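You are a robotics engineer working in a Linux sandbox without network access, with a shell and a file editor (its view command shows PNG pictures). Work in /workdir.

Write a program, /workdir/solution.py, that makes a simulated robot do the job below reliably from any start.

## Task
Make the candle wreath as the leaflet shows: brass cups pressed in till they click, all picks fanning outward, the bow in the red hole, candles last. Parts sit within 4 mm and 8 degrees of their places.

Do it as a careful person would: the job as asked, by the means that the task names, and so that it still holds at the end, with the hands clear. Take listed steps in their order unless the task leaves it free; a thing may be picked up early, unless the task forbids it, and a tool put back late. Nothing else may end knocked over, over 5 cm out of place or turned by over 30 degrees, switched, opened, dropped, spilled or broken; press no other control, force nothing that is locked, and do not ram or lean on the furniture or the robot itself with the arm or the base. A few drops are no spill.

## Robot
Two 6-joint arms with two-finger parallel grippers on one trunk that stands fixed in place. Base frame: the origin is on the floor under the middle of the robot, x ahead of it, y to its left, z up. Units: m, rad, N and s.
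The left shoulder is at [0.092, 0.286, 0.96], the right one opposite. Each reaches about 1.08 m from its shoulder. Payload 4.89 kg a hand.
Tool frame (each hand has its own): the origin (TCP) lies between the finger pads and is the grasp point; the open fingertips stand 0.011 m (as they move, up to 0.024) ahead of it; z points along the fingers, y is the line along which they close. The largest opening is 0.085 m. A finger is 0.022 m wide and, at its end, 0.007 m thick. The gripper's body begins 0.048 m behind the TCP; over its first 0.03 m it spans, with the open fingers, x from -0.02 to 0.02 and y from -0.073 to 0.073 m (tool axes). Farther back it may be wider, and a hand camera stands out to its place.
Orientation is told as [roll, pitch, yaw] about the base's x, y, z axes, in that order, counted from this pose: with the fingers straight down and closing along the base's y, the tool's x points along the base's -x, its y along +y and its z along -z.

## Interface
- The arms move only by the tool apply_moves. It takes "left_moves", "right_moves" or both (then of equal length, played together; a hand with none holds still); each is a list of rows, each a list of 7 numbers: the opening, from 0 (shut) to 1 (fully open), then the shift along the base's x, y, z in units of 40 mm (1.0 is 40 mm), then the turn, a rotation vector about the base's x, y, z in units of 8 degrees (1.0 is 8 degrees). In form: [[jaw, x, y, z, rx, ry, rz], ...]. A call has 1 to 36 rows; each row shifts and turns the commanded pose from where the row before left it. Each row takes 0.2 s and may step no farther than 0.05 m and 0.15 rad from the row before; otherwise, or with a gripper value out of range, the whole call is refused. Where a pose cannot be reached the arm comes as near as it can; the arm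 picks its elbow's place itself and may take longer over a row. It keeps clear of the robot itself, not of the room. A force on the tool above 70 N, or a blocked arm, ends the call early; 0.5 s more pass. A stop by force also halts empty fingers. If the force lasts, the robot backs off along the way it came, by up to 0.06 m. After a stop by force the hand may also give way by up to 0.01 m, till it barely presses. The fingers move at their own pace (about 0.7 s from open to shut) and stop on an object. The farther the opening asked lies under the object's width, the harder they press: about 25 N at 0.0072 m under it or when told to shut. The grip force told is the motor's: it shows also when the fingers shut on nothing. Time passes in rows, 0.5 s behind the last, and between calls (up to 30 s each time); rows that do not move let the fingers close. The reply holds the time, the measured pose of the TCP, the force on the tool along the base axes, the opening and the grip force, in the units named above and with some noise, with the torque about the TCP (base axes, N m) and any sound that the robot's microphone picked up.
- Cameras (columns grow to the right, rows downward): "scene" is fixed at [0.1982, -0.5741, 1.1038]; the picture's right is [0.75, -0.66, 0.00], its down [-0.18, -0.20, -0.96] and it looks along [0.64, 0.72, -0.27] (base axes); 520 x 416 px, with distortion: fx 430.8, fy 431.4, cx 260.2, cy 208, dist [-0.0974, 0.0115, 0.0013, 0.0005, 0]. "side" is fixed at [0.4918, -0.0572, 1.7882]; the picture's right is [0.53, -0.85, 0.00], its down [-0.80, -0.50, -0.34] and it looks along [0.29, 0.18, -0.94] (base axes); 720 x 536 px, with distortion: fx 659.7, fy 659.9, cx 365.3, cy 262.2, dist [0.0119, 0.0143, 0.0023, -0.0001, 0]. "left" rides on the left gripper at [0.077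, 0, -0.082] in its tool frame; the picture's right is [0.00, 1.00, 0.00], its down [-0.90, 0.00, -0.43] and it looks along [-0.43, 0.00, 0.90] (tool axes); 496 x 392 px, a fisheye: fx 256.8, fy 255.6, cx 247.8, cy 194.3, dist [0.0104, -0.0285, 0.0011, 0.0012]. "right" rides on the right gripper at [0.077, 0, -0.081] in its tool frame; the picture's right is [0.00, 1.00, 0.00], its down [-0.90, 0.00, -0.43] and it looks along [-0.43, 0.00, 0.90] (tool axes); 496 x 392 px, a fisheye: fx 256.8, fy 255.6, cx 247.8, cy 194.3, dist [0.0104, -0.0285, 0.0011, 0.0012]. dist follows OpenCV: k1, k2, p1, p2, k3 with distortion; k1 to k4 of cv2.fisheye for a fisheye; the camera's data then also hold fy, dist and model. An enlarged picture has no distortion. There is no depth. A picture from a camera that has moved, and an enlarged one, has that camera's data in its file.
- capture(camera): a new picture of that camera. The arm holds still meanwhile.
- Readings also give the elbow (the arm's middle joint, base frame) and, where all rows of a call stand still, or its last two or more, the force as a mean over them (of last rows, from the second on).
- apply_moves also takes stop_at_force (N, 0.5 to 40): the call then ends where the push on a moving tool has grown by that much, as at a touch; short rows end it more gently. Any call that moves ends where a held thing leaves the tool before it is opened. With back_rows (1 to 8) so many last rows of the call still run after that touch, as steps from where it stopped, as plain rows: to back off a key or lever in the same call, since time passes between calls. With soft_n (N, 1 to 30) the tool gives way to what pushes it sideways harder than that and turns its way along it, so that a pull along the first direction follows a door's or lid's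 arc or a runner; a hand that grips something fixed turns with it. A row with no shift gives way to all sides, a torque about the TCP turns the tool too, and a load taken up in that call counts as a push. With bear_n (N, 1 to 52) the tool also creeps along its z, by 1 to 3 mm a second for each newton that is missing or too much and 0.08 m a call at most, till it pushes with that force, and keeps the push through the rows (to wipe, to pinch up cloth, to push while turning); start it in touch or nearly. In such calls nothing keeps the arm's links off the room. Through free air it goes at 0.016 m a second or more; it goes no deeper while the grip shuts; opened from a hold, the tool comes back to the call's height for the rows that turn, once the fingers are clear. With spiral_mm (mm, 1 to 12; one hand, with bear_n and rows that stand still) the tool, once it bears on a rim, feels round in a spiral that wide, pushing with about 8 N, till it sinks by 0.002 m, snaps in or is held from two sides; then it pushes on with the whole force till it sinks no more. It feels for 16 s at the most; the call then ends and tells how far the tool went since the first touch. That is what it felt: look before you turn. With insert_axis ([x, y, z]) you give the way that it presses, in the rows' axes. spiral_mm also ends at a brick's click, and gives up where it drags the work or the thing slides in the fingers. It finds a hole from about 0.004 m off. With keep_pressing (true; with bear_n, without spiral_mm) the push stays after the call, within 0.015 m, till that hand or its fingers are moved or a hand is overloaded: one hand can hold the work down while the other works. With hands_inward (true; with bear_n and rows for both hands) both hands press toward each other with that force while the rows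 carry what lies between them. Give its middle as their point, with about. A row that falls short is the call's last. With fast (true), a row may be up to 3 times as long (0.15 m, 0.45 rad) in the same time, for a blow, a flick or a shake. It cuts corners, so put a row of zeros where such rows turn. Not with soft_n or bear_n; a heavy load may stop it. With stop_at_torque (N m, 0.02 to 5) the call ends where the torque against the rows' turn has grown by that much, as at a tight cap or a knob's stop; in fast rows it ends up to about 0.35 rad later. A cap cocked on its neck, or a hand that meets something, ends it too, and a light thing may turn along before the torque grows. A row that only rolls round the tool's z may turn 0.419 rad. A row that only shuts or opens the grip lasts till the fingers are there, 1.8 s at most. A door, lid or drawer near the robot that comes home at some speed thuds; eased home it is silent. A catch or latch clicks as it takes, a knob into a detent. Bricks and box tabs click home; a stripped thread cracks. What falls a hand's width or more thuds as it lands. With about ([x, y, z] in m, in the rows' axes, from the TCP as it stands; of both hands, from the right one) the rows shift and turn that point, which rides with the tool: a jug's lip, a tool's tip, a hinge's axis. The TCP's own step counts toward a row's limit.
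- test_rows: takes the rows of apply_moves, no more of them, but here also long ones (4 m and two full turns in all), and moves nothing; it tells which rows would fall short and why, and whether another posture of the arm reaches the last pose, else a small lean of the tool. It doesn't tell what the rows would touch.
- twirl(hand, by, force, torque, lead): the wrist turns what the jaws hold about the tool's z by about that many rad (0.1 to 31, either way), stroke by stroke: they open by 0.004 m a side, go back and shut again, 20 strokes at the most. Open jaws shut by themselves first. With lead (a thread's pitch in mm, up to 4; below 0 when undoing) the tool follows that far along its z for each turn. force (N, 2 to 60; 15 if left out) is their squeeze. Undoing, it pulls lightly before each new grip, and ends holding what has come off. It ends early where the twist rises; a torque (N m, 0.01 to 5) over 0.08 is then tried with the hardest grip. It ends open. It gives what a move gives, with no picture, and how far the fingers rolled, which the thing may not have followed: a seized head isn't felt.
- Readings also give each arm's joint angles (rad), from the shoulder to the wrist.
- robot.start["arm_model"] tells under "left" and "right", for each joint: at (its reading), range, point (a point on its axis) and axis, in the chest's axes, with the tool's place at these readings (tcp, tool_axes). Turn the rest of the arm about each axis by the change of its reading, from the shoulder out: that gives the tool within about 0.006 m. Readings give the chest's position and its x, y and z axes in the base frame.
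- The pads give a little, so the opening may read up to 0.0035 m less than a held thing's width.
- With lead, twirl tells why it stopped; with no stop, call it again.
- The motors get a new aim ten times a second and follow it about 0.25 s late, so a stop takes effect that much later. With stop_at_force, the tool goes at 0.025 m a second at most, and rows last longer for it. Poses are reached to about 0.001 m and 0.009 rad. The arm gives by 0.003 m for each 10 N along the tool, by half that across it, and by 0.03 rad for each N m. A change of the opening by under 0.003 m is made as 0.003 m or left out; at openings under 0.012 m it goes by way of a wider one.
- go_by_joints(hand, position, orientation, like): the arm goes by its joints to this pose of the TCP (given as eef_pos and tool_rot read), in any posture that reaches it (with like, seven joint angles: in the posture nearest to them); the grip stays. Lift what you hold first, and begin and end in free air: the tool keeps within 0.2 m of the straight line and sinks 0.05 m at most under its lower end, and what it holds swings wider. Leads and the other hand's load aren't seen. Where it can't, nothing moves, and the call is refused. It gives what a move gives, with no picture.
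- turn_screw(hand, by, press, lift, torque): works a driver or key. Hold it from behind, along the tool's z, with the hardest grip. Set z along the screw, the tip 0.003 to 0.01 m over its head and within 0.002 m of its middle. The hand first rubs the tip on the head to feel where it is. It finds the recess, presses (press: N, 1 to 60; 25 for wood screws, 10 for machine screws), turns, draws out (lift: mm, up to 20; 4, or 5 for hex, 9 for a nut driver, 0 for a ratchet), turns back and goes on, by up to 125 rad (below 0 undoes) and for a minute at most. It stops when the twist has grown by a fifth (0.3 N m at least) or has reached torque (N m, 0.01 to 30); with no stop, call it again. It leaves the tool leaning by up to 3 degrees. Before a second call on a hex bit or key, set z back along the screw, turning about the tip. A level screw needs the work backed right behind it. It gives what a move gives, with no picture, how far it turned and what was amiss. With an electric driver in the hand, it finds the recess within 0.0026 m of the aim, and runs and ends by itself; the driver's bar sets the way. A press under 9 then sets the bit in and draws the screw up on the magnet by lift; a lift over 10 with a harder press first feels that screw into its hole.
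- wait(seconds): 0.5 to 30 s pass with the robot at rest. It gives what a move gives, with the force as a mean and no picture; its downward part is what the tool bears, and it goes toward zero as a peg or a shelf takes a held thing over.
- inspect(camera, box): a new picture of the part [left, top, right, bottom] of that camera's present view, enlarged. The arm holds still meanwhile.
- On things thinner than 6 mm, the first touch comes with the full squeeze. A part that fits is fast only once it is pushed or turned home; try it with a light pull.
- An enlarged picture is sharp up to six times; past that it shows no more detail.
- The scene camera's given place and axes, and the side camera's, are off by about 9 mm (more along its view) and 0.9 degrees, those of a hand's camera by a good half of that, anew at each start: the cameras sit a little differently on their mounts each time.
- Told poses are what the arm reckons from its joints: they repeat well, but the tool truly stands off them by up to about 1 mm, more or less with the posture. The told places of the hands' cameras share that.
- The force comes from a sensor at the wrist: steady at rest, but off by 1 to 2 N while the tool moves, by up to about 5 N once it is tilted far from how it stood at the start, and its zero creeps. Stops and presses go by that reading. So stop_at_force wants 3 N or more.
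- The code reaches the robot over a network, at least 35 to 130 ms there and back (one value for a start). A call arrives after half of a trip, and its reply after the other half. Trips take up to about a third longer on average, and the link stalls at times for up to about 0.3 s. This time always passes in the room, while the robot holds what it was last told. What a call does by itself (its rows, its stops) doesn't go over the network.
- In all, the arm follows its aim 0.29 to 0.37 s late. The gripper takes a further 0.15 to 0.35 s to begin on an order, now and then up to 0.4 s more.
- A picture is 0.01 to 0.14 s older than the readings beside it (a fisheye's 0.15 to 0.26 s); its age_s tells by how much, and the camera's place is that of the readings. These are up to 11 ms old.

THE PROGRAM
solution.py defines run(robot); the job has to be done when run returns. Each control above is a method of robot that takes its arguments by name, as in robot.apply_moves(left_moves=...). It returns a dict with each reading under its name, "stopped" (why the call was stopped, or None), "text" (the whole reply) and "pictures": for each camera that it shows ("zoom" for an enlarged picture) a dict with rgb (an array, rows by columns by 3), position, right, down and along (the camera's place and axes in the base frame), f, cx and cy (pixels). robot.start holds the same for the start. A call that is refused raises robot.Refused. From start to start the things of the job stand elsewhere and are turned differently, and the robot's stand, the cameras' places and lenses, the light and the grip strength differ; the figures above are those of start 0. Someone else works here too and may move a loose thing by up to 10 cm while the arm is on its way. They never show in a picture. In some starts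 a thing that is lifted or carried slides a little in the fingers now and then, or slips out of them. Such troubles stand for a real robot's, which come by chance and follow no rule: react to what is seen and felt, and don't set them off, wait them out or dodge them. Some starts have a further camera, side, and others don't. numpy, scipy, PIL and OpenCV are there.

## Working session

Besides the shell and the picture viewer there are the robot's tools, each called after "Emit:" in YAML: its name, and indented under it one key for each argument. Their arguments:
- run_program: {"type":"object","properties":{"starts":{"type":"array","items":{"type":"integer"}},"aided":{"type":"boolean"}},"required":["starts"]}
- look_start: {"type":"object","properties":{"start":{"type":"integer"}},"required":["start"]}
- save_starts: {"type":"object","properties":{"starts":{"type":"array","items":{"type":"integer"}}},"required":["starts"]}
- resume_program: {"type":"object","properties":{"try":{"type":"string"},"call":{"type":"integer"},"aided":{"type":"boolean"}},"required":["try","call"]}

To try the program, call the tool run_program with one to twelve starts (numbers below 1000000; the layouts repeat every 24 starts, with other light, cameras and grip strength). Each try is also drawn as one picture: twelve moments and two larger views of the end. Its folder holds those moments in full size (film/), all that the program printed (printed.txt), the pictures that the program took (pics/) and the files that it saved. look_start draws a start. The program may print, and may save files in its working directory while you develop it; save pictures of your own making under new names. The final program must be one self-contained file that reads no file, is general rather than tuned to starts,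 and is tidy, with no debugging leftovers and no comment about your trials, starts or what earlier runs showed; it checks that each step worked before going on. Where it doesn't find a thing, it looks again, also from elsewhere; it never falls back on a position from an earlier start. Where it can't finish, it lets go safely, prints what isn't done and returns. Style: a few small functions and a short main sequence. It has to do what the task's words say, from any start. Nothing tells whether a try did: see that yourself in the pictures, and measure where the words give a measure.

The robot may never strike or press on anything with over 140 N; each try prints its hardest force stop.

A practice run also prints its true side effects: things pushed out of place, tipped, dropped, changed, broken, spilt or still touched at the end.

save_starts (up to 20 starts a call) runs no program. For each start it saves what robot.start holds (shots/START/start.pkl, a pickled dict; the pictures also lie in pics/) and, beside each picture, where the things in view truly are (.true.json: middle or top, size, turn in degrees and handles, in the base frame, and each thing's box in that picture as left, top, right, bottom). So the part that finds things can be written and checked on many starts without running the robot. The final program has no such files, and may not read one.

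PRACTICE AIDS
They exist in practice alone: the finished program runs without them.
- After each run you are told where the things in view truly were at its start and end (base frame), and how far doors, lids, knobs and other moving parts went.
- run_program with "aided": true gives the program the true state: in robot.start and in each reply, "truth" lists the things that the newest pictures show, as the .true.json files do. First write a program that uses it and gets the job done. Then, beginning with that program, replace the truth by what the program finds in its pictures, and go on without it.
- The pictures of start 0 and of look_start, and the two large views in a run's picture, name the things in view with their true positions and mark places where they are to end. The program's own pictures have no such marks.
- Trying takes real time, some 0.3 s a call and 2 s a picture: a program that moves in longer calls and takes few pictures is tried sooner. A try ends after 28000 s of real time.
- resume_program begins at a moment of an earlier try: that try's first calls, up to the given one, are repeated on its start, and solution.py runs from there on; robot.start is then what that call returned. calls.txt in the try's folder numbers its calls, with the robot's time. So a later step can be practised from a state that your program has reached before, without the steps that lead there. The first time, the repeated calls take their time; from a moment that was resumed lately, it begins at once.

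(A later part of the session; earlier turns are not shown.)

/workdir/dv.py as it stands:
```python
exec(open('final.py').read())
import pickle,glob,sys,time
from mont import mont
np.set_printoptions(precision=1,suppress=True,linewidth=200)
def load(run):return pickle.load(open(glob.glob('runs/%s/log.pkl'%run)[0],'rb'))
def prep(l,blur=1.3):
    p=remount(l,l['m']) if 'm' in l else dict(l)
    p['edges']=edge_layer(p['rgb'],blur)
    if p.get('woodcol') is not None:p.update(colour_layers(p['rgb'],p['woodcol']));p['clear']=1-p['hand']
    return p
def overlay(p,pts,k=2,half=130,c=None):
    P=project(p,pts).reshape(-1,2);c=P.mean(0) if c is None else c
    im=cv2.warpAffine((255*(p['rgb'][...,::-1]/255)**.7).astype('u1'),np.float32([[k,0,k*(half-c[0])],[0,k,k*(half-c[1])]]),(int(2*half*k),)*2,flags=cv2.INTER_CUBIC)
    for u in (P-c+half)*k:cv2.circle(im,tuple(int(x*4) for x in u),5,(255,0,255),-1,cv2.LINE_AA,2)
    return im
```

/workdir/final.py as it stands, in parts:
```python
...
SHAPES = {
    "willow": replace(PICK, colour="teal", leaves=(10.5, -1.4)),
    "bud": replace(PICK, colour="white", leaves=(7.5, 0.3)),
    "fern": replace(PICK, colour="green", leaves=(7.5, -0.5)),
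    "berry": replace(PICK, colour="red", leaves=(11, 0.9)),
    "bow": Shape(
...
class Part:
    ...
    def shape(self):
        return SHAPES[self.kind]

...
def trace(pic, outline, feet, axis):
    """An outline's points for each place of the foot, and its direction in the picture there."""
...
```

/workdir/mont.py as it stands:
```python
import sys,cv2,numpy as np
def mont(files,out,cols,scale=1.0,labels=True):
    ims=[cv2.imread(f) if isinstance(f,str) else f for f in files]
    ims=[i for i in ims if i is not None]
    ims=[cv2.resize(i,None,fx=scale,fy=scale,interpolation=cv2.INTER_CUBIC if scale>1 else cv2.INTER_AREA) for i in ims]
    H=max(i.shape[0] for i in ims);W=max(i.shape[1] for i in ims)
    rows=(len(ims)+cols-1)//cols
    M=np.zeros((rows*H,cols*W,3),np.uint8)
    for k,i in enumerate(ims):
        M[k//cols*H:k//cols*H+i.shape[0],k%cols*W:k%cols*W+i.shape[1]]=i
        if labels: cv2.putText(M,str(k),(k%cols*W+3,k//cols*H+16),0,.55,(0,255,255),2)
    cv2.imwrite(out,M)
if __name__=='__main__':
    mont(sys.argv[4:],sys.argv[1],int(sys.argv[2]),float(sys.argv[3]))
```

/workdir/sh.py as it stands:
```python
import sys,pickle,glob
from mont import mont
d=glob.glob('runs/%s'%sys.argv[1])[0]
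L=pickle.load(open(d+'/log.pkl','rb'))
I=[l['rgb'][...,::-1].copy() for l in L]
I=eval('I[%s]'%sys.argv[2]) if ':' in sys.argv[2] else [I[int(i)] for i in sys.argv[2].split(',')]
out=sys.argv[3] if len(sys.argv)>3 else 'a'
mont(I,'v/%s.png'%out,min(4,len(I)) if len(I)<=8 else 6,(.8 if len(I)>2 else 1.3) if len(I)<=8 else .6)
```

Emit:
run_program:
  starts: [13,14,15,16,17,18,19,20,21,22]
  aided: true

```text
start 13: the program ran to its end; ended at 607 s after 317 calls; force stops 0; side effects: none; picture: runs/015_start13/film.png
truly, at the start (base frame, m): dinner candle middle [0.925, -0.149, 0.79], turned -90.0 degrees; dinner candle middle [0.925, -0.2, 0.79], turned -90.0 degrees; dinner candle middle [0.925, -0.251, 0.79], turned -90.0 degrees; willow pick middle [0.835, 0.376, 0.769], turned 90.0 degrees; willow pick middle [0.833, -0.325, 0.769], turned -90.0 degrees; willow pick middle [0.671, 0.375, 0.769], turned 90.0 degrees; bud pick middle [0.67, -0.326, 0.769], turned -90.0 degrees; bud pick middle [0.67, -0.205, 0.769], turned -90.0 degrees; bud pick middle [0.752, 0.255, 0.769], turned 90.0 degrees; fern pick middle [0.752, -0.206, 0.769], turned -90.0 degrees; fern pick middle [0.752, -0.325, 0.769], turned -90.0 degrees; fern pick middle [0.67, 0.256, 0.769], turned 90.0 degrees; berry pick middle [0.833, -0.206, 0.769], turned -90.0 degrees; berry pick middle [0.753, 0.376, 0.769], turned 90.0 degrees; berry pick middle [0.835, 0.256, 0.769], turned 90.0 degrees; bow pick middle [0.925, -0.336, 0.777], turned -90.0 degrees
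truly, at the end (base frame, m): dinner candle middle [0.895, 0.025, 0.818], turned -70.0 degrees; dinner candle middle [0.763, -0.062, 0.818], turned -80.0 degrees; dinner candle middle [0.763, 0.113, 0.818], turned -80.0 degrees; willow pick middle [0.709, 0.117, 0.773], turned 135.0 degrees; willow pick middle [0.799, -0.104, 0.773], turned -91.0 degrees; willow pick middle [0.92, 0.074, 0.773], turned 21.0 degrees; bud pick middle [0.892, 0.116, 0.773], turned 45.0 degrees; bud pick middle [0.851, -0.093, 0.774], turned -65.0 degrees; bud pick middle [0.681, 0.075, 0.773], turned 158.0 degrees; fern pick middle [0.682, -0.026, 0.773], turned -154.0 degrees; fern pick middle [0.892, -0.066, 0.773], turned -45.0 degrees; fern pick middle [0.851, 0.143, 0.774], turned 64.0 degrees; berry pick middle [0.709, -0.066, 0.773], turned -135.0 degrees; berry pick middle [0.918, -0.026, 0.773], turned -25.0 degrees; berry pick middle [0.802, 0.154, 0.773], turned 87.0 degrees; bow pick middle [0.672, 0.026, 0.781], turned 179.0 degrees
28 SHIFT willow foot [-0.6  1.6  2.2] slant 3.1
31 SHIFT willow foot [-9.5 -1.8  2.8] slant 18.1
32 SHIFT willow foot [-10.5  -1.9   3.6] slant 20.1
33 SHIFT willow foot [-11.2  -2.    4. ] slant 21.5
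67 SHIFT bow foot [ 0.7 -0.2 -4.1] slant 1.3
The wreath is finished.

start 14: the program ran to its end; ended at 567 s after 314 calls; force stops 0; side effects: none; picture: runs/015_start14/film.png
truly, at the start (base frame, m): dinner candle middle [0.925, -0.149, 0.79], turned -90.0 degrees; dinner candle middle [0.925, -0.2, 0.79], turned -90.0 degrees; dinner candle middle [0.925, -0.251, 0.79], turned -90.0 degrees; willow pick middle [0.835, 0.376, 0.769], turned 90.0 degrees; willow pick middle [0.833, -0.325, 0.769], turned -90.0 degrees; willow pick middle [0.671, 0.375, 0.769], turned 90.0 degrees; bud pick middle [0.67, -0.326, 0.769], turned -90.0 degrees; bud pick middle [0.67, -0.205, 0.769], turned -90.0 degrees; bud pick middle [0.752, 0.255, 0.769], turned 90.0 degrees; fern pick middle [0.752, -0.206, 0.769], turned -90.0 degrees; fern pick middle [0.752, -0.325, 0.769], turned -90.0 degrees; fern pick middle [0.67, 0.256, 0.769], turned 90.0 degrees; berry pick middle [0.833, -0.206, 0.769], turned -90.0 degrees; berry pick middle [0.753, 0.376, 0.769], turned 90.0 degrees; berry pick middle [0.835, 0.256, 0.769], turned 90.0 degrees; bow pick middle [0.925, -0.336, 0.777], turned -90.0 degrees
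truly, at the end (base frame, m): dinner candle middle [0.894, 0.025, 0.818], turned -70.0 degrees; dinner candle middle [0.763, 0.113, 0.818], turned -80.0 degrees; dinner candle middle [0.763, -0.062, 0.818], turned -90.0 degrees; willow pick middle [0.919, 0.076, 0.773], turned 25.0 degrees; willow pick middle [0.799, -0.104, 0.773], turned -92.0 degrees; willow pick middle [0.709, 0.117, 0.773], turned 135.0 degrees; bud pick middle [0.892, 0.116, 0.773], turned 45.0 degrees; bud pick middle [0.85, -0.093, 0.774], turned -66.0 degrees; bud pick middle [0.681, 0.076, 0.773], turned 155.0 degrees; fern pick middle [0.681, -0.026, 0.773], turned -155.0 degrees; fern pick middle [0.892, -0.066, 0.773], turned -45.0 degrees; fern pick middle [0.85, 0.144, 0.773], turned 66.0 degrees; berry pick middle [0.708, -0.066, 0.773], turned -135.0 degrees; berry pick middle [0.919, -0.026, 0.773], turned -24.0 degrees; berry pick middle [0.8, 0.154, 0.773], turned 91.0 degrees; bow pick middle [0.672, 0.025, 0.781], turned -178.0 degrees
66 SHIFT bow foot [-4.3  0.4 -2. ] slant 7.4
The wreath is finished.

start 15: the program ran to its end; ended at 595 s after 310 calls; force stops 0; side effects: none; picture: runs/015_start15/film.png
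truly, at the start (base frame, m): dinner candle middle [0.925, -0.149, 0.79], turned -90.0 degrees; dinner candle middle [0.925, -0.2, 0.79], turned -90.0 degrees; dinner candle middle [0.925, -0.251, 0.79], turned -90.0 degrees; willow pick middle [0.835, 0.376, 0.769], turned 90.0 degrees; willow pick middle [0.833, -0.325, 0.769], turned -90.0 degrees; willow pick middle [0.671, 0.375, 0.769], turned 90.0 degrees; bud pick middle [0.67, -0.326, 0.769], turned -90.0 degrees; bud pick middle [0.67, -0.205, 0.769], turned -90.0 degrees; bud pick middle [0.752, 0.255, 0.769], turned 90.0 degrees; fern pick middle [0.752, -0.206, 0.769], turned -90.0 degrees; fern pick middle [0.752, -0.325, 0.769], turned -90.0 degrees; fern pick middle [0.67, 0.256, 0.769], turned 90.0 degrees; berry pick middle [0.833, -0.206, 0.769], turned -90.0 degrees; berry pick middle [0.753, 0.376, 0.769], turned 90.0 degrees; berry pick middle [0.835, 0.256, 0.769], turned 90.0 degrees; bow pick middle [0.925, -0.336, 0.777], turned -90.0 degrees
truly, at the end (base frame, m): dinner candle middle [0.894, 0.025, 0.818], turned -60.0 degrees; dinner candle middle [0.763, -0.062, 0.818], turned -80.0 degrees; dinner candle middle [0.764, 0.112, 0.818], turned -80.0 degrees; willow pick middle [0.709, 0.117, 0.773], turned 135.0 degrees; willow pick middle [0.797, -0.104, 0.773], turned -94.0 degrees; willow pick middle [0.919, 0.075, 0.773], turned 24.0 degrees; bud pick middle [0.892, 0.116, 0.773], turned 45.0 degrees; bud pick middle [0.85, -0.094, 0.773], turned -67.0 degrees; bud pick middle [0.682, 0.077, 0.773], turned 153.0 degrees; fern pick middle [0.892, -0.066, 0.773], turned -45.0 degrees; fern pick middle [0.682, -0.026, 0.773], turned -154.0 degrees; fern pick middle [0.85, 0.144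, 0.773], turned 66.0 degrees; berry pick middle [0.709, -0.066, 0.773], turned -135.0 degrees; berry pick middle [0.918, -0.027, 0.773], turned -26.0 degrees; berry pick middle [0.8, 0.154, 0.773], turned 90.0 degrees; bow pick middle [0.672, 0.025, 0.781], turned -180.0 degrees
65 SHIFT bow foot [ 3.1 -0.2 -3.8] slant 5.4
The wreath is finished.

start 16: the program ran to its end; ended at 2191 s after 842 calls; force stops 0; side effects: none; picture: runs/015_start16/film.png
truly, at the start (base frame, m): dinner candle middle [0.925, -0.149, 0.79], turned -90.0 degrees; dinner candle middle [0.925, -0.2, 0.79], turned -90.0 degrees; dinner candle middle [0.925, -0.251, 0.79], turned -90.0 degrees; willow pick middle [0.835, 0.376, 0.769], turned 90.0 degrees; willow pick middle [0.833, -0.325, 0.769], turned -90.0 degrees; willow pick middle [0.671, 0.375, 0.769], turned 90.0 degrees; bud pick middle [0.67, -0.326, 0.769], turned -90.0 degrees; bud pick middle [0.67, -0.205, 0.769], turned -90.0 degrees; bud pick middle [0.752, 0.255, 0.769], turned 90.0 degrees; fern pick middle [0.752, -0.206, 0.769], turned -90.0 degrees; fern pick middle [0.752, -0.325, 0.769], turned -90.0 degrees; fern pick middle [0.67, 0.256, 0.769], turned 90.0 degrees; berry pick middle [0.833, -0.206, 0.769], turned -90.0 degrees; berry pick middle [0.753, 0.376, 0.769], turned 90.0 degrees; berry pick middle [0.835, 0.256, 0.769], turned 90.0 degrees; bow pick middle [0.925, -0.336, 0.777], turned -90.0 degrees
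truly, at the end (base frame, m): dinner candle middle [0.755, 0.112, 0.818], turned -73.0 degrees; dinner candle middle [0.886, 0.025, 0.818], turned -101.0 degrees; dinner candle middle [0.755, -0.064, 0.818], turned -93.0 degrees; willow pick middle [0.699, 0.115, 0.773], turned 135.0 degrees; willow pick middle [0.795, -0.104, 0.773], turned -81.0 degrees; willow pick middle [0.911, 0.07, 0.773], turned 15.0 degrees; bud pick middle [0.882, 0.116, 0.773], turned 45.0 degrees; bud pick middle [0.836, -0.097, 0.772], turned -74.0 degrees; bud pick middle [0.67, 0.07, 0.773], turned 165.0 degrees; fern pick middle [0.883, -0.066, 0.773], turned -45.0 degrees; fern pick middle [0.67, -0.022, 0.773], turned -165.0 degrees; fern pick middle [0.835, 0.146, 0.773], turned 75.0 degrees; berry pick middle [0.699, -0.066, 0.772], turned -135.0 degrees; berry pick middle [0.911, -0.022, 0.772], turned -15.0 degrees; berry pick middle [0.797, 0.153, 0.773], turned 79.0 degrees; bow pick middle [0.681, 0.022, 0.777], turned 179.0 degrees
55 SHIFT berry foot [ 0.1 -0.1 -3.1] slant 0.2
65 SHIFT bow foot [-12.2  -0.1  -2.3] slant 21.7
66 SHIFT bow foot [-11.   -0.2  -2.6] slant 19.6
SKIP 342 ('bow', (0,)) not found standing in a rack: bow
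SKIP 487 ('candle', (8, 3, 13)) the candle cannot be fitted
135 SHIFT candle foot [-0.1  0.4 -5.3] slant 0.0
140 SHIFT candle foot [ 0.  -0.1 -6. ] slant 0.0
151 SHIFT candle foot [ 0.2 -0.6 -4.1] slant 0.0
SKIP 673 ('candle', (3, 13)) the candle cannot be fitted
175 SHIFT candle foot [ 0.1  0.7 -3.1] slant 0.0
180 SHIFT candle foot [ 0.1  0.7 -3.4] slant 0.0
185 SHIFT candle foot [ 0.1  0.7 -3. ] slant 0.0
189 SHIFT candle foot [ 0.1  0.7 -4.6] slant 0.0
199 SHIFT candle foot [ 0.1  0.7 -3.4] slant 0.0
SKIP 840 ('candle', (13,)) the candle cannot be fitted
The wreath is finished.

start 17: the program ran to its end; ended at 553 s after 307 calls; force stops 0; side effects: none; picture: runs/015_start17/film.png
truly, at the start (base frame, m): dinner candle middle [0.925, -0.149, 0.79], turned -90.0 degrees; dinner candle middle [0.925, -0.2, 0.79], turned -90.0 degrees; dinner candle middle [0.925, -0.251, 0.79], turned -90.0 degrees; willow pick middle [0.835, 0.376, 0.769], turned 90.0 degrees; willow pick middle [0.833, -0.325, 0.769], turned -90.0 degrees; willow pick middle [0.671, 0.375, 0.769], turned 90.0 degrees; bud pick middle [0.67, -0.326, 0.769], turned -90.0 degrees; bud pick middle [0.67, -0.205, 0.769], turned -90.0 degrees; bud pick middle [0.752, 0.255, 0.769], turned 90.0 degrees; fern pick middle [0.752, -0.206, 0.769], turned -90.0 degrees; fern pick middle [0.752, -0.325, 0.769], turned -90.0 degrees; fern pick middle [0.67, 0.256, 0.769], turned 90.0 degrees; berry pick middle [0.833, -0.206, 0.769], turned -90.0 degrees; berry pick middle [0.753, 0.376, 0.769], turned 90.0 degrees; berry pick middle [0.835, 0.256, 0.769], turned 90.0 degrees; bow pick middle [0.925, -0.336, 0.777], turned -90.0 degrees
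truly, at the end (base frame, m): dinner candle middle [0.895, 0.025, 0.818], turned -60.0 degrees; dinner candle middle [0.764, -0.063, 0.818], turned -80.0 degrees; dinner candle middle [0.763, 0.112, 0.818], turned -80.0 degrees; willow pick middle [0.709, 0.116, 0.773], turned 135.0 degrees; willow pick middle [0.8, -0.104, 0.773], turned -89.0 degrees; willow pick middle [0.919, 0.074, 0.773], turned 23.0 degrees; bud pick middle [0.892, 0.116, 0.773], turned 45.0 degrees; bud pick middle [0.851, -0.093, 0.774], turned -66.0 degrees; bud pick middle [0.682, 0.076, 0.773], turned 154.0 degrees; fern pick middle [0.682, -0.027, 0.773], turned -153.0 degrees; fern pick middle [0.892, -0.066, 0.773], turned -45.0 degrees; fern pick middle [0.851, 0.143, 0.774], turned 64.0 degrees; berry pick middle [0.709, -0.066, 0.773], turned -135.0 degrees; berry pick middle [0.801, 0.154, 0.773], turned 90.0 degrees; berry pick middle [0.918, -0.027, 0.773], turned -26.0 degrees; bow pick middle [0.672, 0.025, 0.781], turned 180.0 degrees
The wreath is finished.

start 18: the program ran to its end; ended at 616 s after 339 calls; force stops 0; side effects: none; picture: runs/015_start18/film.png
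truly, at the start (base frame, m): dinner candle middle [0.925, -0.149, 0.79], turned -90.0 degrees; dinner candle middle [0.925, -0.2, 0.79], turned -90.0 degrees; dinner candle middle [0.925, -0.251, 0.79], turned -90.0 degrees; willow pick middle [0.835, 0.376, 0.769], turned 90.0 degrees; willow pick middle [0.833, -0.325, 0.769], turned -90.0 degrees; willow pick middle [0.671, 0.375, 0.769], turned 90.0 degrees; bud pick middle [0.67, -0.326, 0.769], turned -90.0 degrees; bud pick middle [0.67, -0.205, 0.769], turned -90.0 degrees; bud pick middle [0.752, 0.255, 0.769], turned 90.0 degrees; fern pick middle [0.752, -0.206, 0.769], turned -90.0 degrees; fern pick middle [0.752, -0.325, 0.769], turned -90.0 degrees; fern pick middle [0.67, 0.256, 0.769], turned 90.0 degrees; berry pick middle [0.833, -0.206, 0.769], turned -90.0 degrees; berry pick middle [0.753, 0.376, 0.769], turned 90.0 degrees; berry pick middle [0.835, 0.256, 0.769], turned 90.0 degrees; bow pick middle [0.925, -0.336, 0.777], turned -90.0 degrees
truly, at the end (base frame, m): dinner candle middle [0.894, 0.025, 0.818], turned -69.0 degrees; dinner candle middle [0.764, -0.062, 0.818], turned -80.0 degrees; dinner candle middle [0.763, 0.114, 0.818], turned -80.0 degrees; willow pick middle [0.709, 0.117, 0.773], turned 135.0 degrees; willow pick middle [0.799, -0.104, 0.773], turned -91.0 degrees; willow pick middle [0.919, 0.075, 0.773], turned 24.0 degrees; bud pick middle [0.891, 0.116, 0.773], turned 45.0 degrees; bud pick middle [0.85, -0.094, 0.773], turned -67.0 degrees; bud pick middle [0.681, 0.076, 0.773], turned 156.0 degrees; fern pick middle [0.68, -0.024, 0.773], turned -159.0 degrees; fern pick middle [0.892, -0.066, 0.773], turned -45.0 degrees; fern pick middle [0.85, 0.144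, 0.773], turned 67.0 degrees; berry pick middle [0.708, -0.066, 0.773], turned -135.0 degrees; berry pick middle [0.918, -0.027, 0.773], turned -26.0 degrees; berry pick middle [0.8, 0.154, 0.773], turned 90.0 degrees; bow pick middle [0.672, 0.025, 0.781], turned -179.0 degrees
  61 l 112 carry [0.9241, 0.3199, 0.8626] [  0.   -9.8 -10.1] F[1.2, 0.3, -1.1] w0.0000  stopped in row 6 (left hand): the held thing left the tool; the commanded pose is now the measured o 
35 SHIFT willow foot [ 3.7 -6.2  0.4] slant 13.4
50 SHIFT fern foot [-5.1 -5.7  1.3] slant 14.3
70 SHIFT bow foot [-5.7  0.5 -7.3] slant 9.9
The wreath is finished.

start 19: the program ran to its end; ended at 602 s after 330 calls; force stops 0; side effects: none; picture: runs/015_start19/film.png
truly, at the start (base frame, m): dinner candle middle [0.925, -0.149, 0.79], turned -90.0 degrees; dinner candle middle [0.925, -0.2, 0.79], turned -90.0 degrees; dinner candle middle [0.925, -0.251, 0.79], turned -90.0 degrees; willow pick middle [0.835, 0.376, 0.769], turned 90.0 degrees; willow pick middle [0.833, -0.325, 0.769], turned -90.0 degrees; willow pick middle [0.671, 0.375, 0.769], turned 90.0 degrees; bud pick middle [0.67, -0.326, 0.769], turned -90.0 degrees; bud pick middle [0.67, -0.205, 0.769], turned -90.0 degrees; bud pick middle [0.752, 0.255, 0.769], turned 90.0 degrees; fern pick middle [0.752, -0.206, 0.769], turned -90.0 degrees; fern pick middle [0.752, -0.325, 0.769], turned -90.0 degrees; fern pick middle [0.67, 0.256, 0.769], turned 90.0 degrees; berry pick middle [0.833, -0.206, 0.769], turned -90.0 degrees; berry pick middle [0.753, 0.376, 0.769], turned 90.0 degrees; berry pick middle [0.835, 0.256, 0.769], turned 90.0 degrees; bow pick middle [0.925, -0.336, 0.777], turned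 -90.0 degrees
truly, at the end (base frame, m): dinner candle middle [0.895, 0.025, 0.818], turned -60.0 degrees; dinner candle middle [0.764, -0.063, 0.818], turned -80.0 degrees; dinner candle middle [0.764, 0.112, 0.818], turned -80.0 degrees; willow pick middle [0.919, 0.075, 0.773], turned 22.0 degrees; willow pick middle [0.799, -0.104, 0.773], turned -91.0 degrees; willow pick middle [0.708, 0.116, 0.773], turned 135.0 degrees; bud pick middle [0.891, 0.117, 0.773], turned 45.0 degrees; bud pick middle [0.851, -0.093, 0.773], turned -65.0 degrees; bud pick middle [0.681, 0.075, 0.773], turned 157.0 degrees; fern pick middle [0.892, -0.065, 0.773], turned -45.0 degrees; fern pick middle [0.682, -0.026, 0.773], turned -154.0 degrees; fern pick middle [0.85, 0.144, 0.774], turned 65.0 degrees; berry pick middle [0.709, -0.066, 0.773], turned -135.0 degrees; berry pick middle [0.917, -0.027, 0.773], turned -29.0 degrees; berry pick middle [0.799, 0.154, 0.773], turned 91.0 degrees; bow pick middle [0.672, 0.022, 0.781], turned -175.0 degrees
69 SHIFT bow foot [ 4.1 -0.2 -5.4] slant 7.2
The wreath is finished.

start 20: the program ran to its end; ended at 583 s after 309 calls; force stops 0; side effects: none; picture: runs/015_start20/film.png
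truly, at the start (base frame, m): dinner candle middle [0.925, -0.149, 0.79], turned -90.0 degrees; dinner candle middle [0.925, -0.2, 0.79], turned -90.0 degrees; dinner candle middle [0.925, -0.251, 0.79], turned -90.0 degrees; willow pick middle [0.835, 0.376, 0.769], turned 90.0 degrees; willow pick middle [0.833, -0.325, 0.769], turned -90.0 degrees; willow pick middle [0.671, 0.375, 0.769], turned 90.0 degrees; bud pick middle [0.67, -0.326, 0.769], turned -90.0 degrees; bud pick middle [0.67, -0.205, 0.769], turned -90.0 degrees; bud pick middle [0.752, 0.255, 0.769], turned 90.0 degrees; fern pick middle [0.752, -0.206, 0.769], turned -90.0 degrees; fern pick middle [0.752, -0.325, 0.769], turned -90.0 degrees; fern pick middle [0.67, 0.256, 0.769], turned 90.0 degrees; berry pick middle [0.833, -0.206, 0.769], turned -90.0 degrees; berry pick middle [0.753, 0.376, 0.769], turned 90.0 degrees; berry pick middle [0.835, 0.256, 0.769], turned 90.0 degrees; bow pick middle [0.925, -0.336, 0.777], turned -90.0 degrees
truly, at the end (base frame, m): dinner candle middle [0.894, 0.025, 0.818], turned -70.0 degrees; dinner candle middle [0.764, 0.112, 0.818], turned -80.0 degrees; dinner candle middle [0.763, -0.063, 0.818], turned -100.0 degrees; willow pick middle [0.709, 0.116, 0.773], turned 135.0 degrees; willow pick middle [0.8, -0.104, 0.773], turned -90.0 degrees; willow pick middle [0.919, 0.075, 0.773], turned 24.0 degrees; bud pick middle [0.892, 0.116, 0.773], turned 45.0 degrees; bud pick middle [0.85, -0.094, 0.773], turned -67.0 degrees; bud pick middle [0.68, 0.073, 0.773], turned 161.0 degrees; fern pick middle [0.681, -0.026, 0.773], turned -155.0 degrees; fern pick middle [0.892, -0.066, 0.773], turned -45.0 degrees; fern pick middle [0.85, 0.143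, 0.774], turned 66.0 degrees; berry pick middle [0.709, -0.066, 0.773], turned -135.0 degrees; berry pick middle [0.918, -0.027, 0.773], turned -26.0 degrees; berry pick middle [0.802, 0.154, 0.773], turned 88.0 degrees; bow pick middle [0.672, 0.025, 0.781], turned -180.0 degrees
31 SHIFT willow foot [ 1.7 -0.5  2.8] slant 3.0
55 SHIFT berry foot [ 0.8 -0.6  3.1] slant 1.8
65 SHIFT bow foot [-0.8  0.  -6.4] slant 1.5
The wreath is finished.

start 21: the program ran to its end; ended at 583 s after 310 calls; force stops 0; side effects: none; picture: runs/015_start21/film.png
truly, at the start (base frame, m): dinner candle middle [0.925, -0.149, 0.79], turned -90.0 degrees; dinner candle middle [0.925, -0.2, 0.79], turned -90.0 degrees; dinner candle middle [0.925, -0.251, 0.79], turned -90.0 degrees; willow pick middle [0.835, 0.376, 0.769], turned 90.0 degrees; willow pick middle [0.833, -0.325, 0.769], turned -90.0 degrees; willow pick middle [0.671, 0.375, 0.769], turned 90.0 degrees; bud pick middle [0.67, -0.326, 0.769], turned -90.0 degrees; bud pick middle [0.67, -0.205, 0.769], turned -90.0 degrees; bud pick middle [0.752, 0.255, 0.769], turned 90.0 degrees; fern pick middle [0.752, -0.206, 0.769], turned -90.0 degrees; fern pick middle [0.752, -0.325, 0.769], turned -90.0 degrees; fern pick middle [0.67, 0.256, 0.769], turned 90.0 degrees; berry pick middle [0.833, -0.206, 0.769], turned -90.0 degrees; berry pick middle [0.753, 0.376, 0.769], turned 90.0 degrees; berry pick middle [0.835, 0.256, 0.769], turned 90.0 degrees; bow pick middle [0.925, -0.336, 0.777], turned -90.0 degrees
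truly, at the end (base frame, m): dinner candle middle [0.895, 0.025, 0.818], turned -70.0 degrees; dinner candle middle [0.764, -0.063, 0.818], turned -80.0 degrees; dinner candle middle [0.763, 0.112, 0.818], turned -80.0 degrees; willow pick middle [0.709, 0.116, 0.773], turned 135.0 degrees; willow pick middle [0.799, -0.104, 0.773], turned -91.0 degrees; willow pick middle [0.919, 0.076, 0.773], turned 25.0 degrees; bud pick middle [0.892, 0.116, 0.773], turned 45.0 degrees; bud pick middle [0.851, -0.093, 0.774], turned -65.0 degrees; bud pick middle [0.681, 0.076, 0.773], turned 155.0 degrees; fern pick middle [0.682, -0.027, 0.773], turned -153.0 degrees; fern pick middle [0.892, -0.066, 0.773], turned -45.0 degrees; fern pick middle [0.851, 0.143, 0.774], turned 64.0 degrees; berry pick middle [0.708, -0.066, 0.773], turned -135.0 degrees; berry pick middle [0.918, -0.027, 0.773], turned -26.0 degrees; berry pick middle [0.8, 0.154, 0.773], turned 91.0 degrees; bow pick middle [0.672, 0.026, 0.781], turned 179.0 degrees
65 SHIFT bow foot [-5.5 -0.3 -1.8] slant 9.7
The wreath is finished.

start 22: the program ran to its end; ended at 576 s after 310 calls; force stops 0; side effects: none; picture: runs/015_start22/film.png
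truly, at the start (base frame, m): dinner candle middle [0.925, -0.149, 0.79], turned -90.0 degrees; dinner candle middle [0.925, -0.2, 0.79], turned -90.0 degrees; dinner candle middle [0.925, -0.251, 0.79], turned -90.0 degrees; willow pick middle [0.835, 0.376, 0.769], turned 90.0 degrees; willow pick middle [0.833, -0.325, 0.769], turned -90.0 degrees; willow pick middle [0.671, 0.375, 0.769], turned 90.0 degrees; bud pick middle [0.67, -0.326, 0.769], turned -90.0 degrees; bud pick middle [0.67, -0.205, 0.769], turned -90.0 degrees; bud pick middle [0.752, 0.255, 0.769], turned 90.0 degrees; fern pick middle [0.752, -0.206, 0.769], turned -90.0 degrees; fern pick middle [0.752, -0.325, 0.769], turned -90.0 degrees; fern pick middle [0.67, 0.256, 0.769], turned 90.0 degrees; berry pick middle [0.833, -0.206, 0.769], turned -90.0 degrees; berry pick middle [0.753, 0.376, 0.769], turned 90.0 degrees; berry pick middle [0.835, 0.256, 0.769], turned 90.0 degrees; bow pick middle [0.925, -0.336, 0.777], turned -90.0 degrees
truly, at the end (base frame, m): dinner candle middle [0.895, 0.025, 0.818], turned -60.0 degrees; dinner candle middle [0.763, -0.063, 0.818], turned -80.0 degrees; dinner candle middle [0.763, 0.112, 0.818], turned -80.0 degrees; willow pick middle [0.709, 0.117, 0.773], turned 135.0 degrees; willow pick middle [0.798, -0.104, 0.773], turned -92.0 degrees; willow pick middle [0.919, 0.075, 0.773], turned 25.0 degrees; bud pick middle [0.892, 0.116, 0.773], turned 45.0 degrees; bud pick middle [0.85, -0.094, 0.773], turned -66.0 degrees; bud pick middle [0.681, 0.076, 0.773], turned 155.0 degrees; fern pick middle [0.681, -0.026, 0.773], turned -155.0 degrees; fern pick middle [0.892, -0.066, 0.773], turned -45.0 degrees; fern pick middle [0.851,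 0.143, 0.774], turned 65.0 degrees; berry pick middle [0.708, -0.066, 0.773], turned -135.0 degrees; berry pick middle [0.801, 0.154, 0.773], turned 89.0 degrees; berry pick middle [0.919, -0.025, 0.773], turned -21.0 degrees; bow pick middle [0.672, 0.024, 0.781], turned -179.0 degrees
65 SHIFT bow foot [-9.8  0.4 -5.7] slant 17.4
The wreath is finished.
```

```bash
cd /workdir && L=runs/015_start16/log.txt; n=$(grep -n "TRANSFER \[bow" $L | head -1 | cut -d: -f1); sed -n "$((n-4)),$((n+62))p" $L | cut -c1-215 | sed 's/stopped in row.*asked.*/STOP/'
```

```text
  251 r 463 face [0.8788, -0.3077, 0.9257] [  0.2 -15.   -0.1] F[-0.5, -0.8, 0.2] w0.0304   
  252 PIC 64 ['measure', 'do_step']
  253 r 467 measure [0.9233, -0.3082, 0.9094] [  0.2 -14.9  90.1] F[-0.5, 0.4, 0.0] w0.0304   
measure -> bow([0.925, -0.3064, 0.7587] y-88.5 s0.63) (0.1s)
TRANSFER [bow([0.925, -0.3064, 0.7587] y-88.5 s0.31) bow([0.7047, 0.0235, 0.7647] y-179.6 s0.00) plan(right c3.0 t15 91>0)]
  254 r 468 take [0.9248, -0.3055, 0.8543] [ -0.1 -14.7  91.5] F[-0.9, 0.3, -0.1] w0.0304   
  255 r 471 take [0.9249, -0.3054, 0.8036] [ -0.4 -15.1  91.6] F[-0.1, 0.2, -0.8] w0.0304 {'stop_at_force': 10}  
  256 r 473 take [0.9249, -0.3056, 0.8037] [ -0.4 -15.1  91.6] F[-0.3, -0.5, -0.6] w0.0163   
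take -> [[0.0125, 0.0, 0.0432] [[0.9758, 0.0008, -0.2186], [0.0008, -1.0, -0.0], [-0.2186, -0.0002, -0.9758]]] (0.0s)
put_pose -> [0.7075, 0.0235, 0.8096, 0.4388, 12.6264, 0.0] (0.0s)
  257 r 475 carry [0.9248, -0.3057, 0.9152] [  0.3 -14.9  91.4] F[-0.6, 0.1, -0.7] w0.0163   
  258 r 479 carry [0.7077, 0.0228, 0.8538] [  0.  -12.7   0.5] F[0.0, -0.7, 0.0] w0.0160   
carry -> True (0.0s)
  259 PIC 65 ['look_in_hand', 'insert']
SHIFT bow foot [-12.2  -0.1  -2.3] slant 21.7
look_in_hand -> [[0.6877, 0.0226, 0.7936] [0.3683, 0.0033, 0.9297]] (0.1s)
  260 r 481 insert [0.7243, 0.0234, 0.8328] [  0.  -12.7   0.6] F[-0.3, -0.8, 0.3] w0.0160   
  261 r 482 insert [0.7246, 0.0238, 0.8235] [  0.  -12.7   0.5] F[-0.1, -1.0, 1.3] w0.0160 {'stop_at_force': 7} STOP
seat_pick -> False (0.0s)
  262 r 484 insert [0.7248, 0.0237, 0.8382] [  0.  -12.7   0.5] F[-0.1, -1.2, -0.9] w0.0160   
  263 PIC 66 ['look_in_hand', 'insert']
SHIFT bow foot [-11.   -0.2  -2.6] slant 19.6
look_in_hand -> [[0.7064, 0.0234, 0.7775] [0.3341, 0.003, 0.9425]] (0.1s)
  264 r 485 insert [0.7256, 0.0238, 0.8335] [  0.  -12.7   0. ] F[0.1, -1.1, 0.4] w0.0160   
  265 r 488 insert [0.7267, 0.0239, 0.8096] [  0.2 -12.4   0.5] F[0.1, -1.2, 1.1] w0.0160 {'stop_at_force': 7} STOP
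  266 r 489 seat_pick [0.7156, 0.0225, 0.8121] [ -0.1 -13.6   0.2] F[9.6, -0.9, 0.0] w0.0160   
  267 r 490 seat_pick [0.7159, 0.0227, 0.8094] [ -0.1 -13.6   0.2] F[1.1, -0.4, 0.9] w0.0160 {'stop_at_force': 7} STOP
seat_pick -> True (0.0s)
insert -> True (0.2s)
  268 r 492 let_go [0.7159, 0.0227, 0.8094] [ -0.1 -13.6   0.2] F[0.0, -0.8, 0.5] w0.0294   
  269 r 494 let_go [0.7115, 0.0238, 0.9101] [ -0.1 -12.6   0.7] F[-0.8, -1.0, 0.3] w0.0294   
  270 PIC 67 ['measure', 'do_step']
  271 r 498 face [0.7051, -0.0216, 0.9308] [  0.  -14.8  90.4] F[-0.8, 0.7, -0.6] w0.0294   
  272 PIC 68 ['measure', 'do_step']
  273 r 500 face [0.7367, -0.0079, 0.9308] [ 1.000e-01 -1.510e+01  1.353e+02] F[-0.5, -0.1, -0.5] w0.0294   
  274 PIC 69 ['measure', 'do_step']
  275 r 508 face [0.7038, 0.0671, 0.9307] [  0.3 -15.  -90. ] F[-0.2, -1.4, 0.0] w0.0294   
  276 PIC 70 ['measure', 'do_step']
  277 r 511 measure [0.711, 0.0235, 0.9102] [ -0.1 -12.9   0.6] F[-0.7, -1.1, 0.8] w0.0294   
measure -> None (0.3s)
  278 r 515 park [0.5001, -0.4803, 1.0299] [-0.1 -0.1  0.2] F[-0.6, -0.2, 0.4] w0.0294   
  279 l 519 do_step [0.7033, 0.0235, 0.9094] [ 0.  -9.9  0.4] F[-1.2, -0.2, 0.0] w0.0304   
  280 PIC 71 ['measure', 'do_step']
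  281 l 522 face [0.7055, 0.0683, 0.9315] [ -0.1 -15.  -89.7] F[-0.4, 0.5, 0.0] w0.0304   
  282 PIC 72 ['measure', 'do_step']
  283 l 528 face [0.7058, -0.0222, 0.9312] [ -0.1 -15.2  90.7] F[1.1, 0.4, -0.5] w0.0304   
  284 PIC 73 ['measure', 'do_step']
  285 l 536 face [0.7345, 0.0532, 0.9312] [-1.000e-01 -1.490e+01 -1.343e+02] F[-0.5, 1.4, 0.6] w0.0304   
  286 PIC 74 ['measure', 'do_step']
  287 l 541 measure [0.7027, 0.0234, 0.9088] [  0.1 -10.    0.2] F[-0.3, 0.0, 0.6] w0.0304   
measure -> None (0.2s)
  288 l 544 park [0.5002, 0.4801, 1.0306] [-0.2 -0.2  0. ] F[-0.1, -0.1, 0.2] w0.0304   
  289 l 547 face [0.7767, 0.2258, 0.9641] [-0.1 -0.1  0. ] F[-0.4, 0.5, 0.7] w0.0304   
  290 PIC 75 ['rack_views', 'survey']
  291 l 549 face [0.7766, 0.3659, 0.9651] [-0.2 -0.2  0. ] F[0.4, 0.4, 0.5] w0.0304   
  292 PIC 76 ['rack_views', 'survey']
  293 l 551 face [0.8429, 0.3253, 0.9572] [ 0.1 -9.8 -0.1] F[0.3, 1.5, -0.2] w0.0304   
  294 PIC 77 ['rack_views', 'survey']
  295 l 552 face [0.7698, 0.2965, 0.9639] [ 0.2 15.  -0.1] F[0.1, 0.8, -0.4] w0.0304   
  296 PIC 78 ['rack_views', 'survey']
  297 l 555 park [0.4998, 0.4797, 1.0294] [ 0.1 -0.2  0.2] F[0.0, 0.2, -0.9] w0.0304   
  298 r 559 face [0.7771, -0.176, 0.9657] [ 0.   0.  -0.4] F[0.2, -0.4, -0.1] w0.0294   
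  299 PIC 79 ['rack_views', 'survey']
  300 r 562 face [0.7779, -0.3159, 0.9651] [0.1 0.  0.2] F[-0.6, -0.3, -0.2] w0.0294   
  301 PIC 80 ['rack_views', 'survey']
  302 r 563 face [0.8433, -0.2758, 0.9588] [ 0.  -9.8  0.2] F[-1.0, -1.5, 0.2] w0.0294   
  303 PIC 81 ['rack_views', 'survey']
```

```bash
cd /workdir && python3 sh.py 015_start16 64,65,66,67,68,69,70,71
```

```text
(no output)
```

View /workdir/v/a.png

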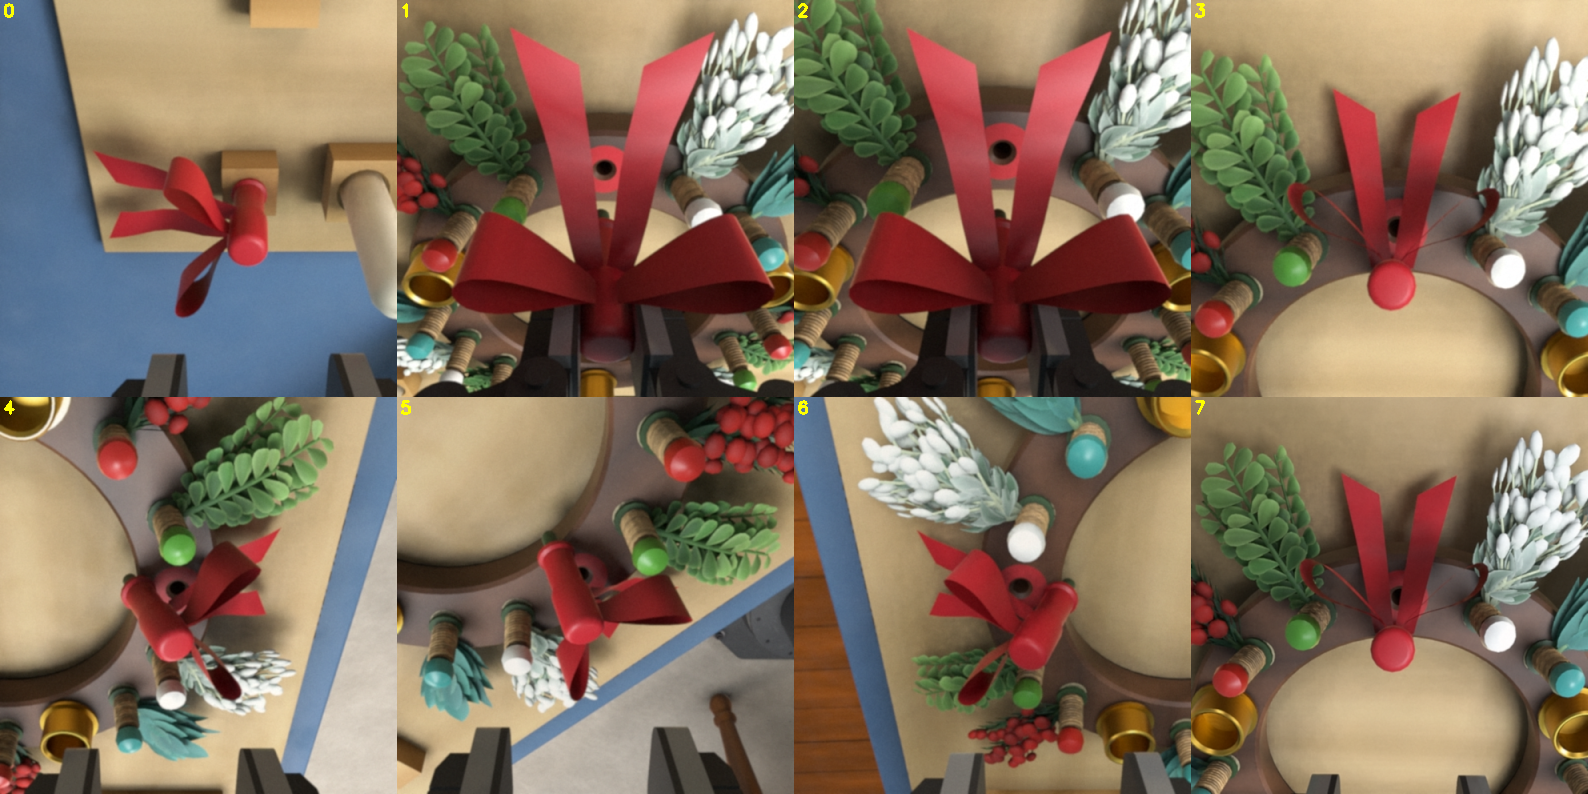

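```bash
cd /workdir && L=runs/015_start18/log.txt; n=$(grep -n "left the tool" $L | head -1 | cut -d: -f1); sed -n "$((n-6)),$((n+10))p" $L | cut -c1-200 | sed 's/stopped in row.*asked.*/STOP/'; python3 - <<'EOF'
import pickle
L=pickle.load(open('runs/014_start1/log.pkl','rb'))
for t in L[-1]['truth'] or []:
    if 'bud' in str(t):print(t)
for l in L[::-1]:
    b=[t for t in l['truth'] if 'bud' in str(t) and 'tilt' in str(t)]
    if b:print(b);break
EOF
```

```text
TRANSFER [cup([0.9262, 0.3198, 0.7588] y0.0 s0.42) cup([0.7652, -0.0633, 0.7648] y-116.3 s0.00) plan(left c0.8 t10 -10>-20)]
  58 l 106 take [0.9245, 0.3203, 0.839] [  0.2 -10.   -9.8] F[1.0, 0.7, -0.5] w0.0413   
  59 l 109 take [0.9246, 0.3204, 0.7893] [  0.   -9.7 -10.1] F[1.3, 0.5, 0.3] w0.0413 {'stop_at_force': 10}  
  60 l 111 take [0.9245, 0.3202, 0.7893] [ -0.1  -9.7 -10.1] F[0.8, 0.1, 0.0] w0.0276   
take -> [[0.0034, -0.0, 0.0303] [[-0.9705, 0.1729, -0.1682], [0.1754, 0.9845, -0.0], [0.1656, -0.0295, -0.9858]]] (0.0s)
put_pose -> [0.7635, -0.0627, 0.7953, -19.9998, 9.683, 0.0] (0.0s)
  61 l 112 carry [0.9241, 0.3199, 0.8626] [  0.   -9.8 -10.1] F[1.2, 0.3, -1.1] w0.0000  stopped in row 6 (left hand): the held thing left the tool; the commanded pose is now the measured o 
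carry -> False (0.0s)
  62 l 114 let_go [0.9241, 0.3198, 0.8628] [  0.   -9.8 -10.1] F[0.9, 0.2, -1.1] w0.0413   
  63 l 116 let_go [0.9241, 0.3198, 0.9096] [  0.   -9.8 -10.1] F[1.0, 0.6, -1.1] w0.0413   
  64 l 117 do_step [0.9241, 0.3198, 0.9096] [  0.   -9.8 -10.1] F[0.7, 0.6, -1.0] w0.0413   
  65 PIC 22 ['measure', 'do_step']
measure -> cup([0.9255, 0.3204, 0.7588] y0.0 s0.82) (0.0s)
TRANSFER [cup([0.9255, 0.3204, 0.7588] y0.0 s0.42) cup([0.7652, -0.0633, 0.7648] y-116.3 s0.00) plan(left c0.8 t10 -10>-20)]
  66 l 119 take [0.9236, 0.3215, 0.8396] [ -0.1 -10.4 -10.1] F[0.9, 0.7, -0.4] w0.0413   
  67 l 122 take [0.9233, 0.3211, 0.7888] [ -0.1 -10.4 -10.1] F[0.9, 0.5, -0.3] w0.0413 {'stop_at_force': 10}  
  68 l 123 take [0.9234, 0.3203, 0.7893] [  0.1 -10.1 -10.2] F[0.7, -2.2, 0.2] w0.0259   
{'name': 'bud pick', 'centre': [0.851, -0.044, 0.774], 'size': [0.08, 0.049, 0.051], 'yaw': -66.0, 'tilt': 7, 'foot_top_z': [0.743, 0.804]}
{'name': 'bud pick', 'centre': [0.892, 0.166, 0.773], 'size': [0.08, 0.049, 0.051], 'yaw': 45.0, 'tilt': 9, 'foot_top_z': [0.741, 0.805]}
{'name': 'bud pick', 'centre': [0.714, 0.184, 0.772], 'size': [0.08, 0.049, 0.051], 'yaw': 95.0, 'tilt': 129, 'foot_top_z': [0.72, 0.823]}
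[{'name': 'bud pick', 'centre': [0.851, -0.044, 0.774], 'size': [0.08, 0.049, 0.051], 'yaw': -66.0, 'tilt': 7, 'foot_top_z': [0.743, 0.804]}, {'name': 'bud pick', 'centre': [0.892, 0.166, 0.773], 'size': [0.08, 0.049, 0.051], 'yaw': 45.0, 'tilt': 9, 'foot_top_z': [0.741, 0.805]}, {'name': 'bud pick', 'centre': [0.714, 0.184, 0.772], 'size': [0.08, 0.049, 0.051], 'yaw': 95.0, 'tilt': 129, 'foot_top_z': [0.72, 0.823]}]
```

```bash
cd /workdir && cat t23.py | head -30; python3 - <<'EOF'
import pickle,glob
for r in sorted(glob.glob('runs/015_*/log.pkl')):
    L=pickle.load(open(r,'rb'))
    for i,l in enumerate(L):
        if 'look_in_hand' in l['tag'][:1] and l['cur']['part']['kind']=='bow':
            print(r[5:16],i,[{k:v for k,v in t.items() if k not in('box','size','handles','name')} for t in l['truth'] if 'bow' in str(t)],l['p'])
EOF
```

```text
exec(open('final.py').read())
import pickle,glob,sys
np.set_printoptions(precision=1,suppress=True,linewidth=200)
for f in sorted(glob.glob('runs/%s/log.pkl'%sys.argv[1])):
  L=pickle.load(open(f,'rb'));print(f,end=': ');last=None
  for i,l in enumerate(L):
    if l['tag'][0] not in('take','carry','insert','held_pose') or not l['truth']:continue
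    k=l['cur']['choose'][0]['kind']
    T=[t for t in l['truth'] if k in t['name']]
    if not T:continue
    t=min(T,key=lambda t:np.linalg.norm(t['centre']-l['p']));c=(t['centre']-l['p'])@l['R']*1e3
    if l['tag'][0]=='take':last=c;t0=t['tilt'];continue
    if np.linalg.norm(c-last)>2.5 or len(sys.argv)>2:print('\n  ',i,l['n'],k,l['tag'][0],'moved',c-last,'tilt',t0,t['tilt'],'yaw',t['yaw'],'w',l['w'],end='')
  print()
015_start13 67 [{'centre': [0.674, 0.026, 0.827], 'yaw': 180.0, 'tilt': 0, 'foot_top_z': [0.795, 0.86]}] [0.707  0.0253 0.8533]
015_start14 66 [{'centre': [0.672, 0.025, 0.828], 'yaw': -179.0, 'tilt': 1, 'foot_top_z': [0.795, 0.861]}] [0.7034 0.026  0.8543]
015_start15 65 [{'centre': [0.675, 0.024, 0.827], 'yaw': 180.0, 'tilt': 0, 'foot_top_z': [0.794, 0.86]}] [0.706  0.0246 0.8548]
015_start16 65 [{'centre': [0.676, 0.023, 0.828], 'yaw': 180.0, 'tilt': 0, 'foot_top_z': [0.795, 0.861]}] [0.7077 0.0228 0.8538]
015_start16 66 [{'centre': [0.693, 0.023, 0.813], 'yaw': 180.0, 'tilt': 0, 'foot_top_z': [0.78, 0.845]}] [0.7248 0.0237 0.8382]
015_start17 65 [{'centre': [0.675, 0.024, 0.828], 'yaw': -180.0, 'tilt': 0, 'foot_top_z': [0.795, 0.861]}] [0.7075 0.0242 0.8523]
015_start18 70 [{'centre': [0.673, 0.026, 0.828], 'yaw': -179.0, 'tilt': 0, 'foot_top_z': [0.795, 0.86]}] [0.7071 0.0262 0.8544]
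015_start19 69 [{'centre': [0.676, 0.022, 0.829], 'yaw': -175.0, 'tilt': 0, 'foot_top_z': [0.797, 0.862]}] [0.7088 0.0246 0.8541]
015_start20 65 [{'centre': [0.675, 0.024, 0.827], 'yaw': -179.0, 'tilt': 1, 'foot_top_z': [0.794, 0.861]}] [0.7085 0.0242 0.8537]
015_start21 65 [{'centre': [0.675, 0.026, 0.828], 'yaw': 180.0, 'tilt': 1, 'foot_top_z': [0.795, 0.861]}] [0.7074 0.025  0.8544]
015_start22 65 [{'centre': [0.674, 0.025, 0.828], 'yaw': -179.0, 'tilt': 0, 'foot_top_z': [0.795, 0.86]}] [0.7081 0.0255 0.8528]
```

```bash
cd /workdir && cat > t31.py <<'EOF'
from dv import *
ims=[]
for r in ['015_start13','015_start14','015_start16','015_start22']:
    L=load(r)
    for i,l in enumerate(L):
        if l['tag'][0]=='look_in_hand' and l['cur']['part']['kind']=='bow':
            p=prep(l);g=l['cur']['take'];foot=l['p']+l['R']@g[0];ax=l['R']@g[1][:,2]
            sh=SHAPES['bow'];pts,_=trace(p,sh.ends,foot[None],ax)
            pts=np.vstack([pts.reshape(-1,3),foot-0.014*ax,foot])
            ims.append(overlay(p,pts,.8,250,np.array(p['rgb'].shape[1::-1])/2));ims.append(cv2.resize(cv2.cvtColor((p['red']*255).astype('u1'),8),(400,400)));break
mont(ims,'v/a.png',4,1)
EOF
python3 t31.py
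```

```text
(no output)
```

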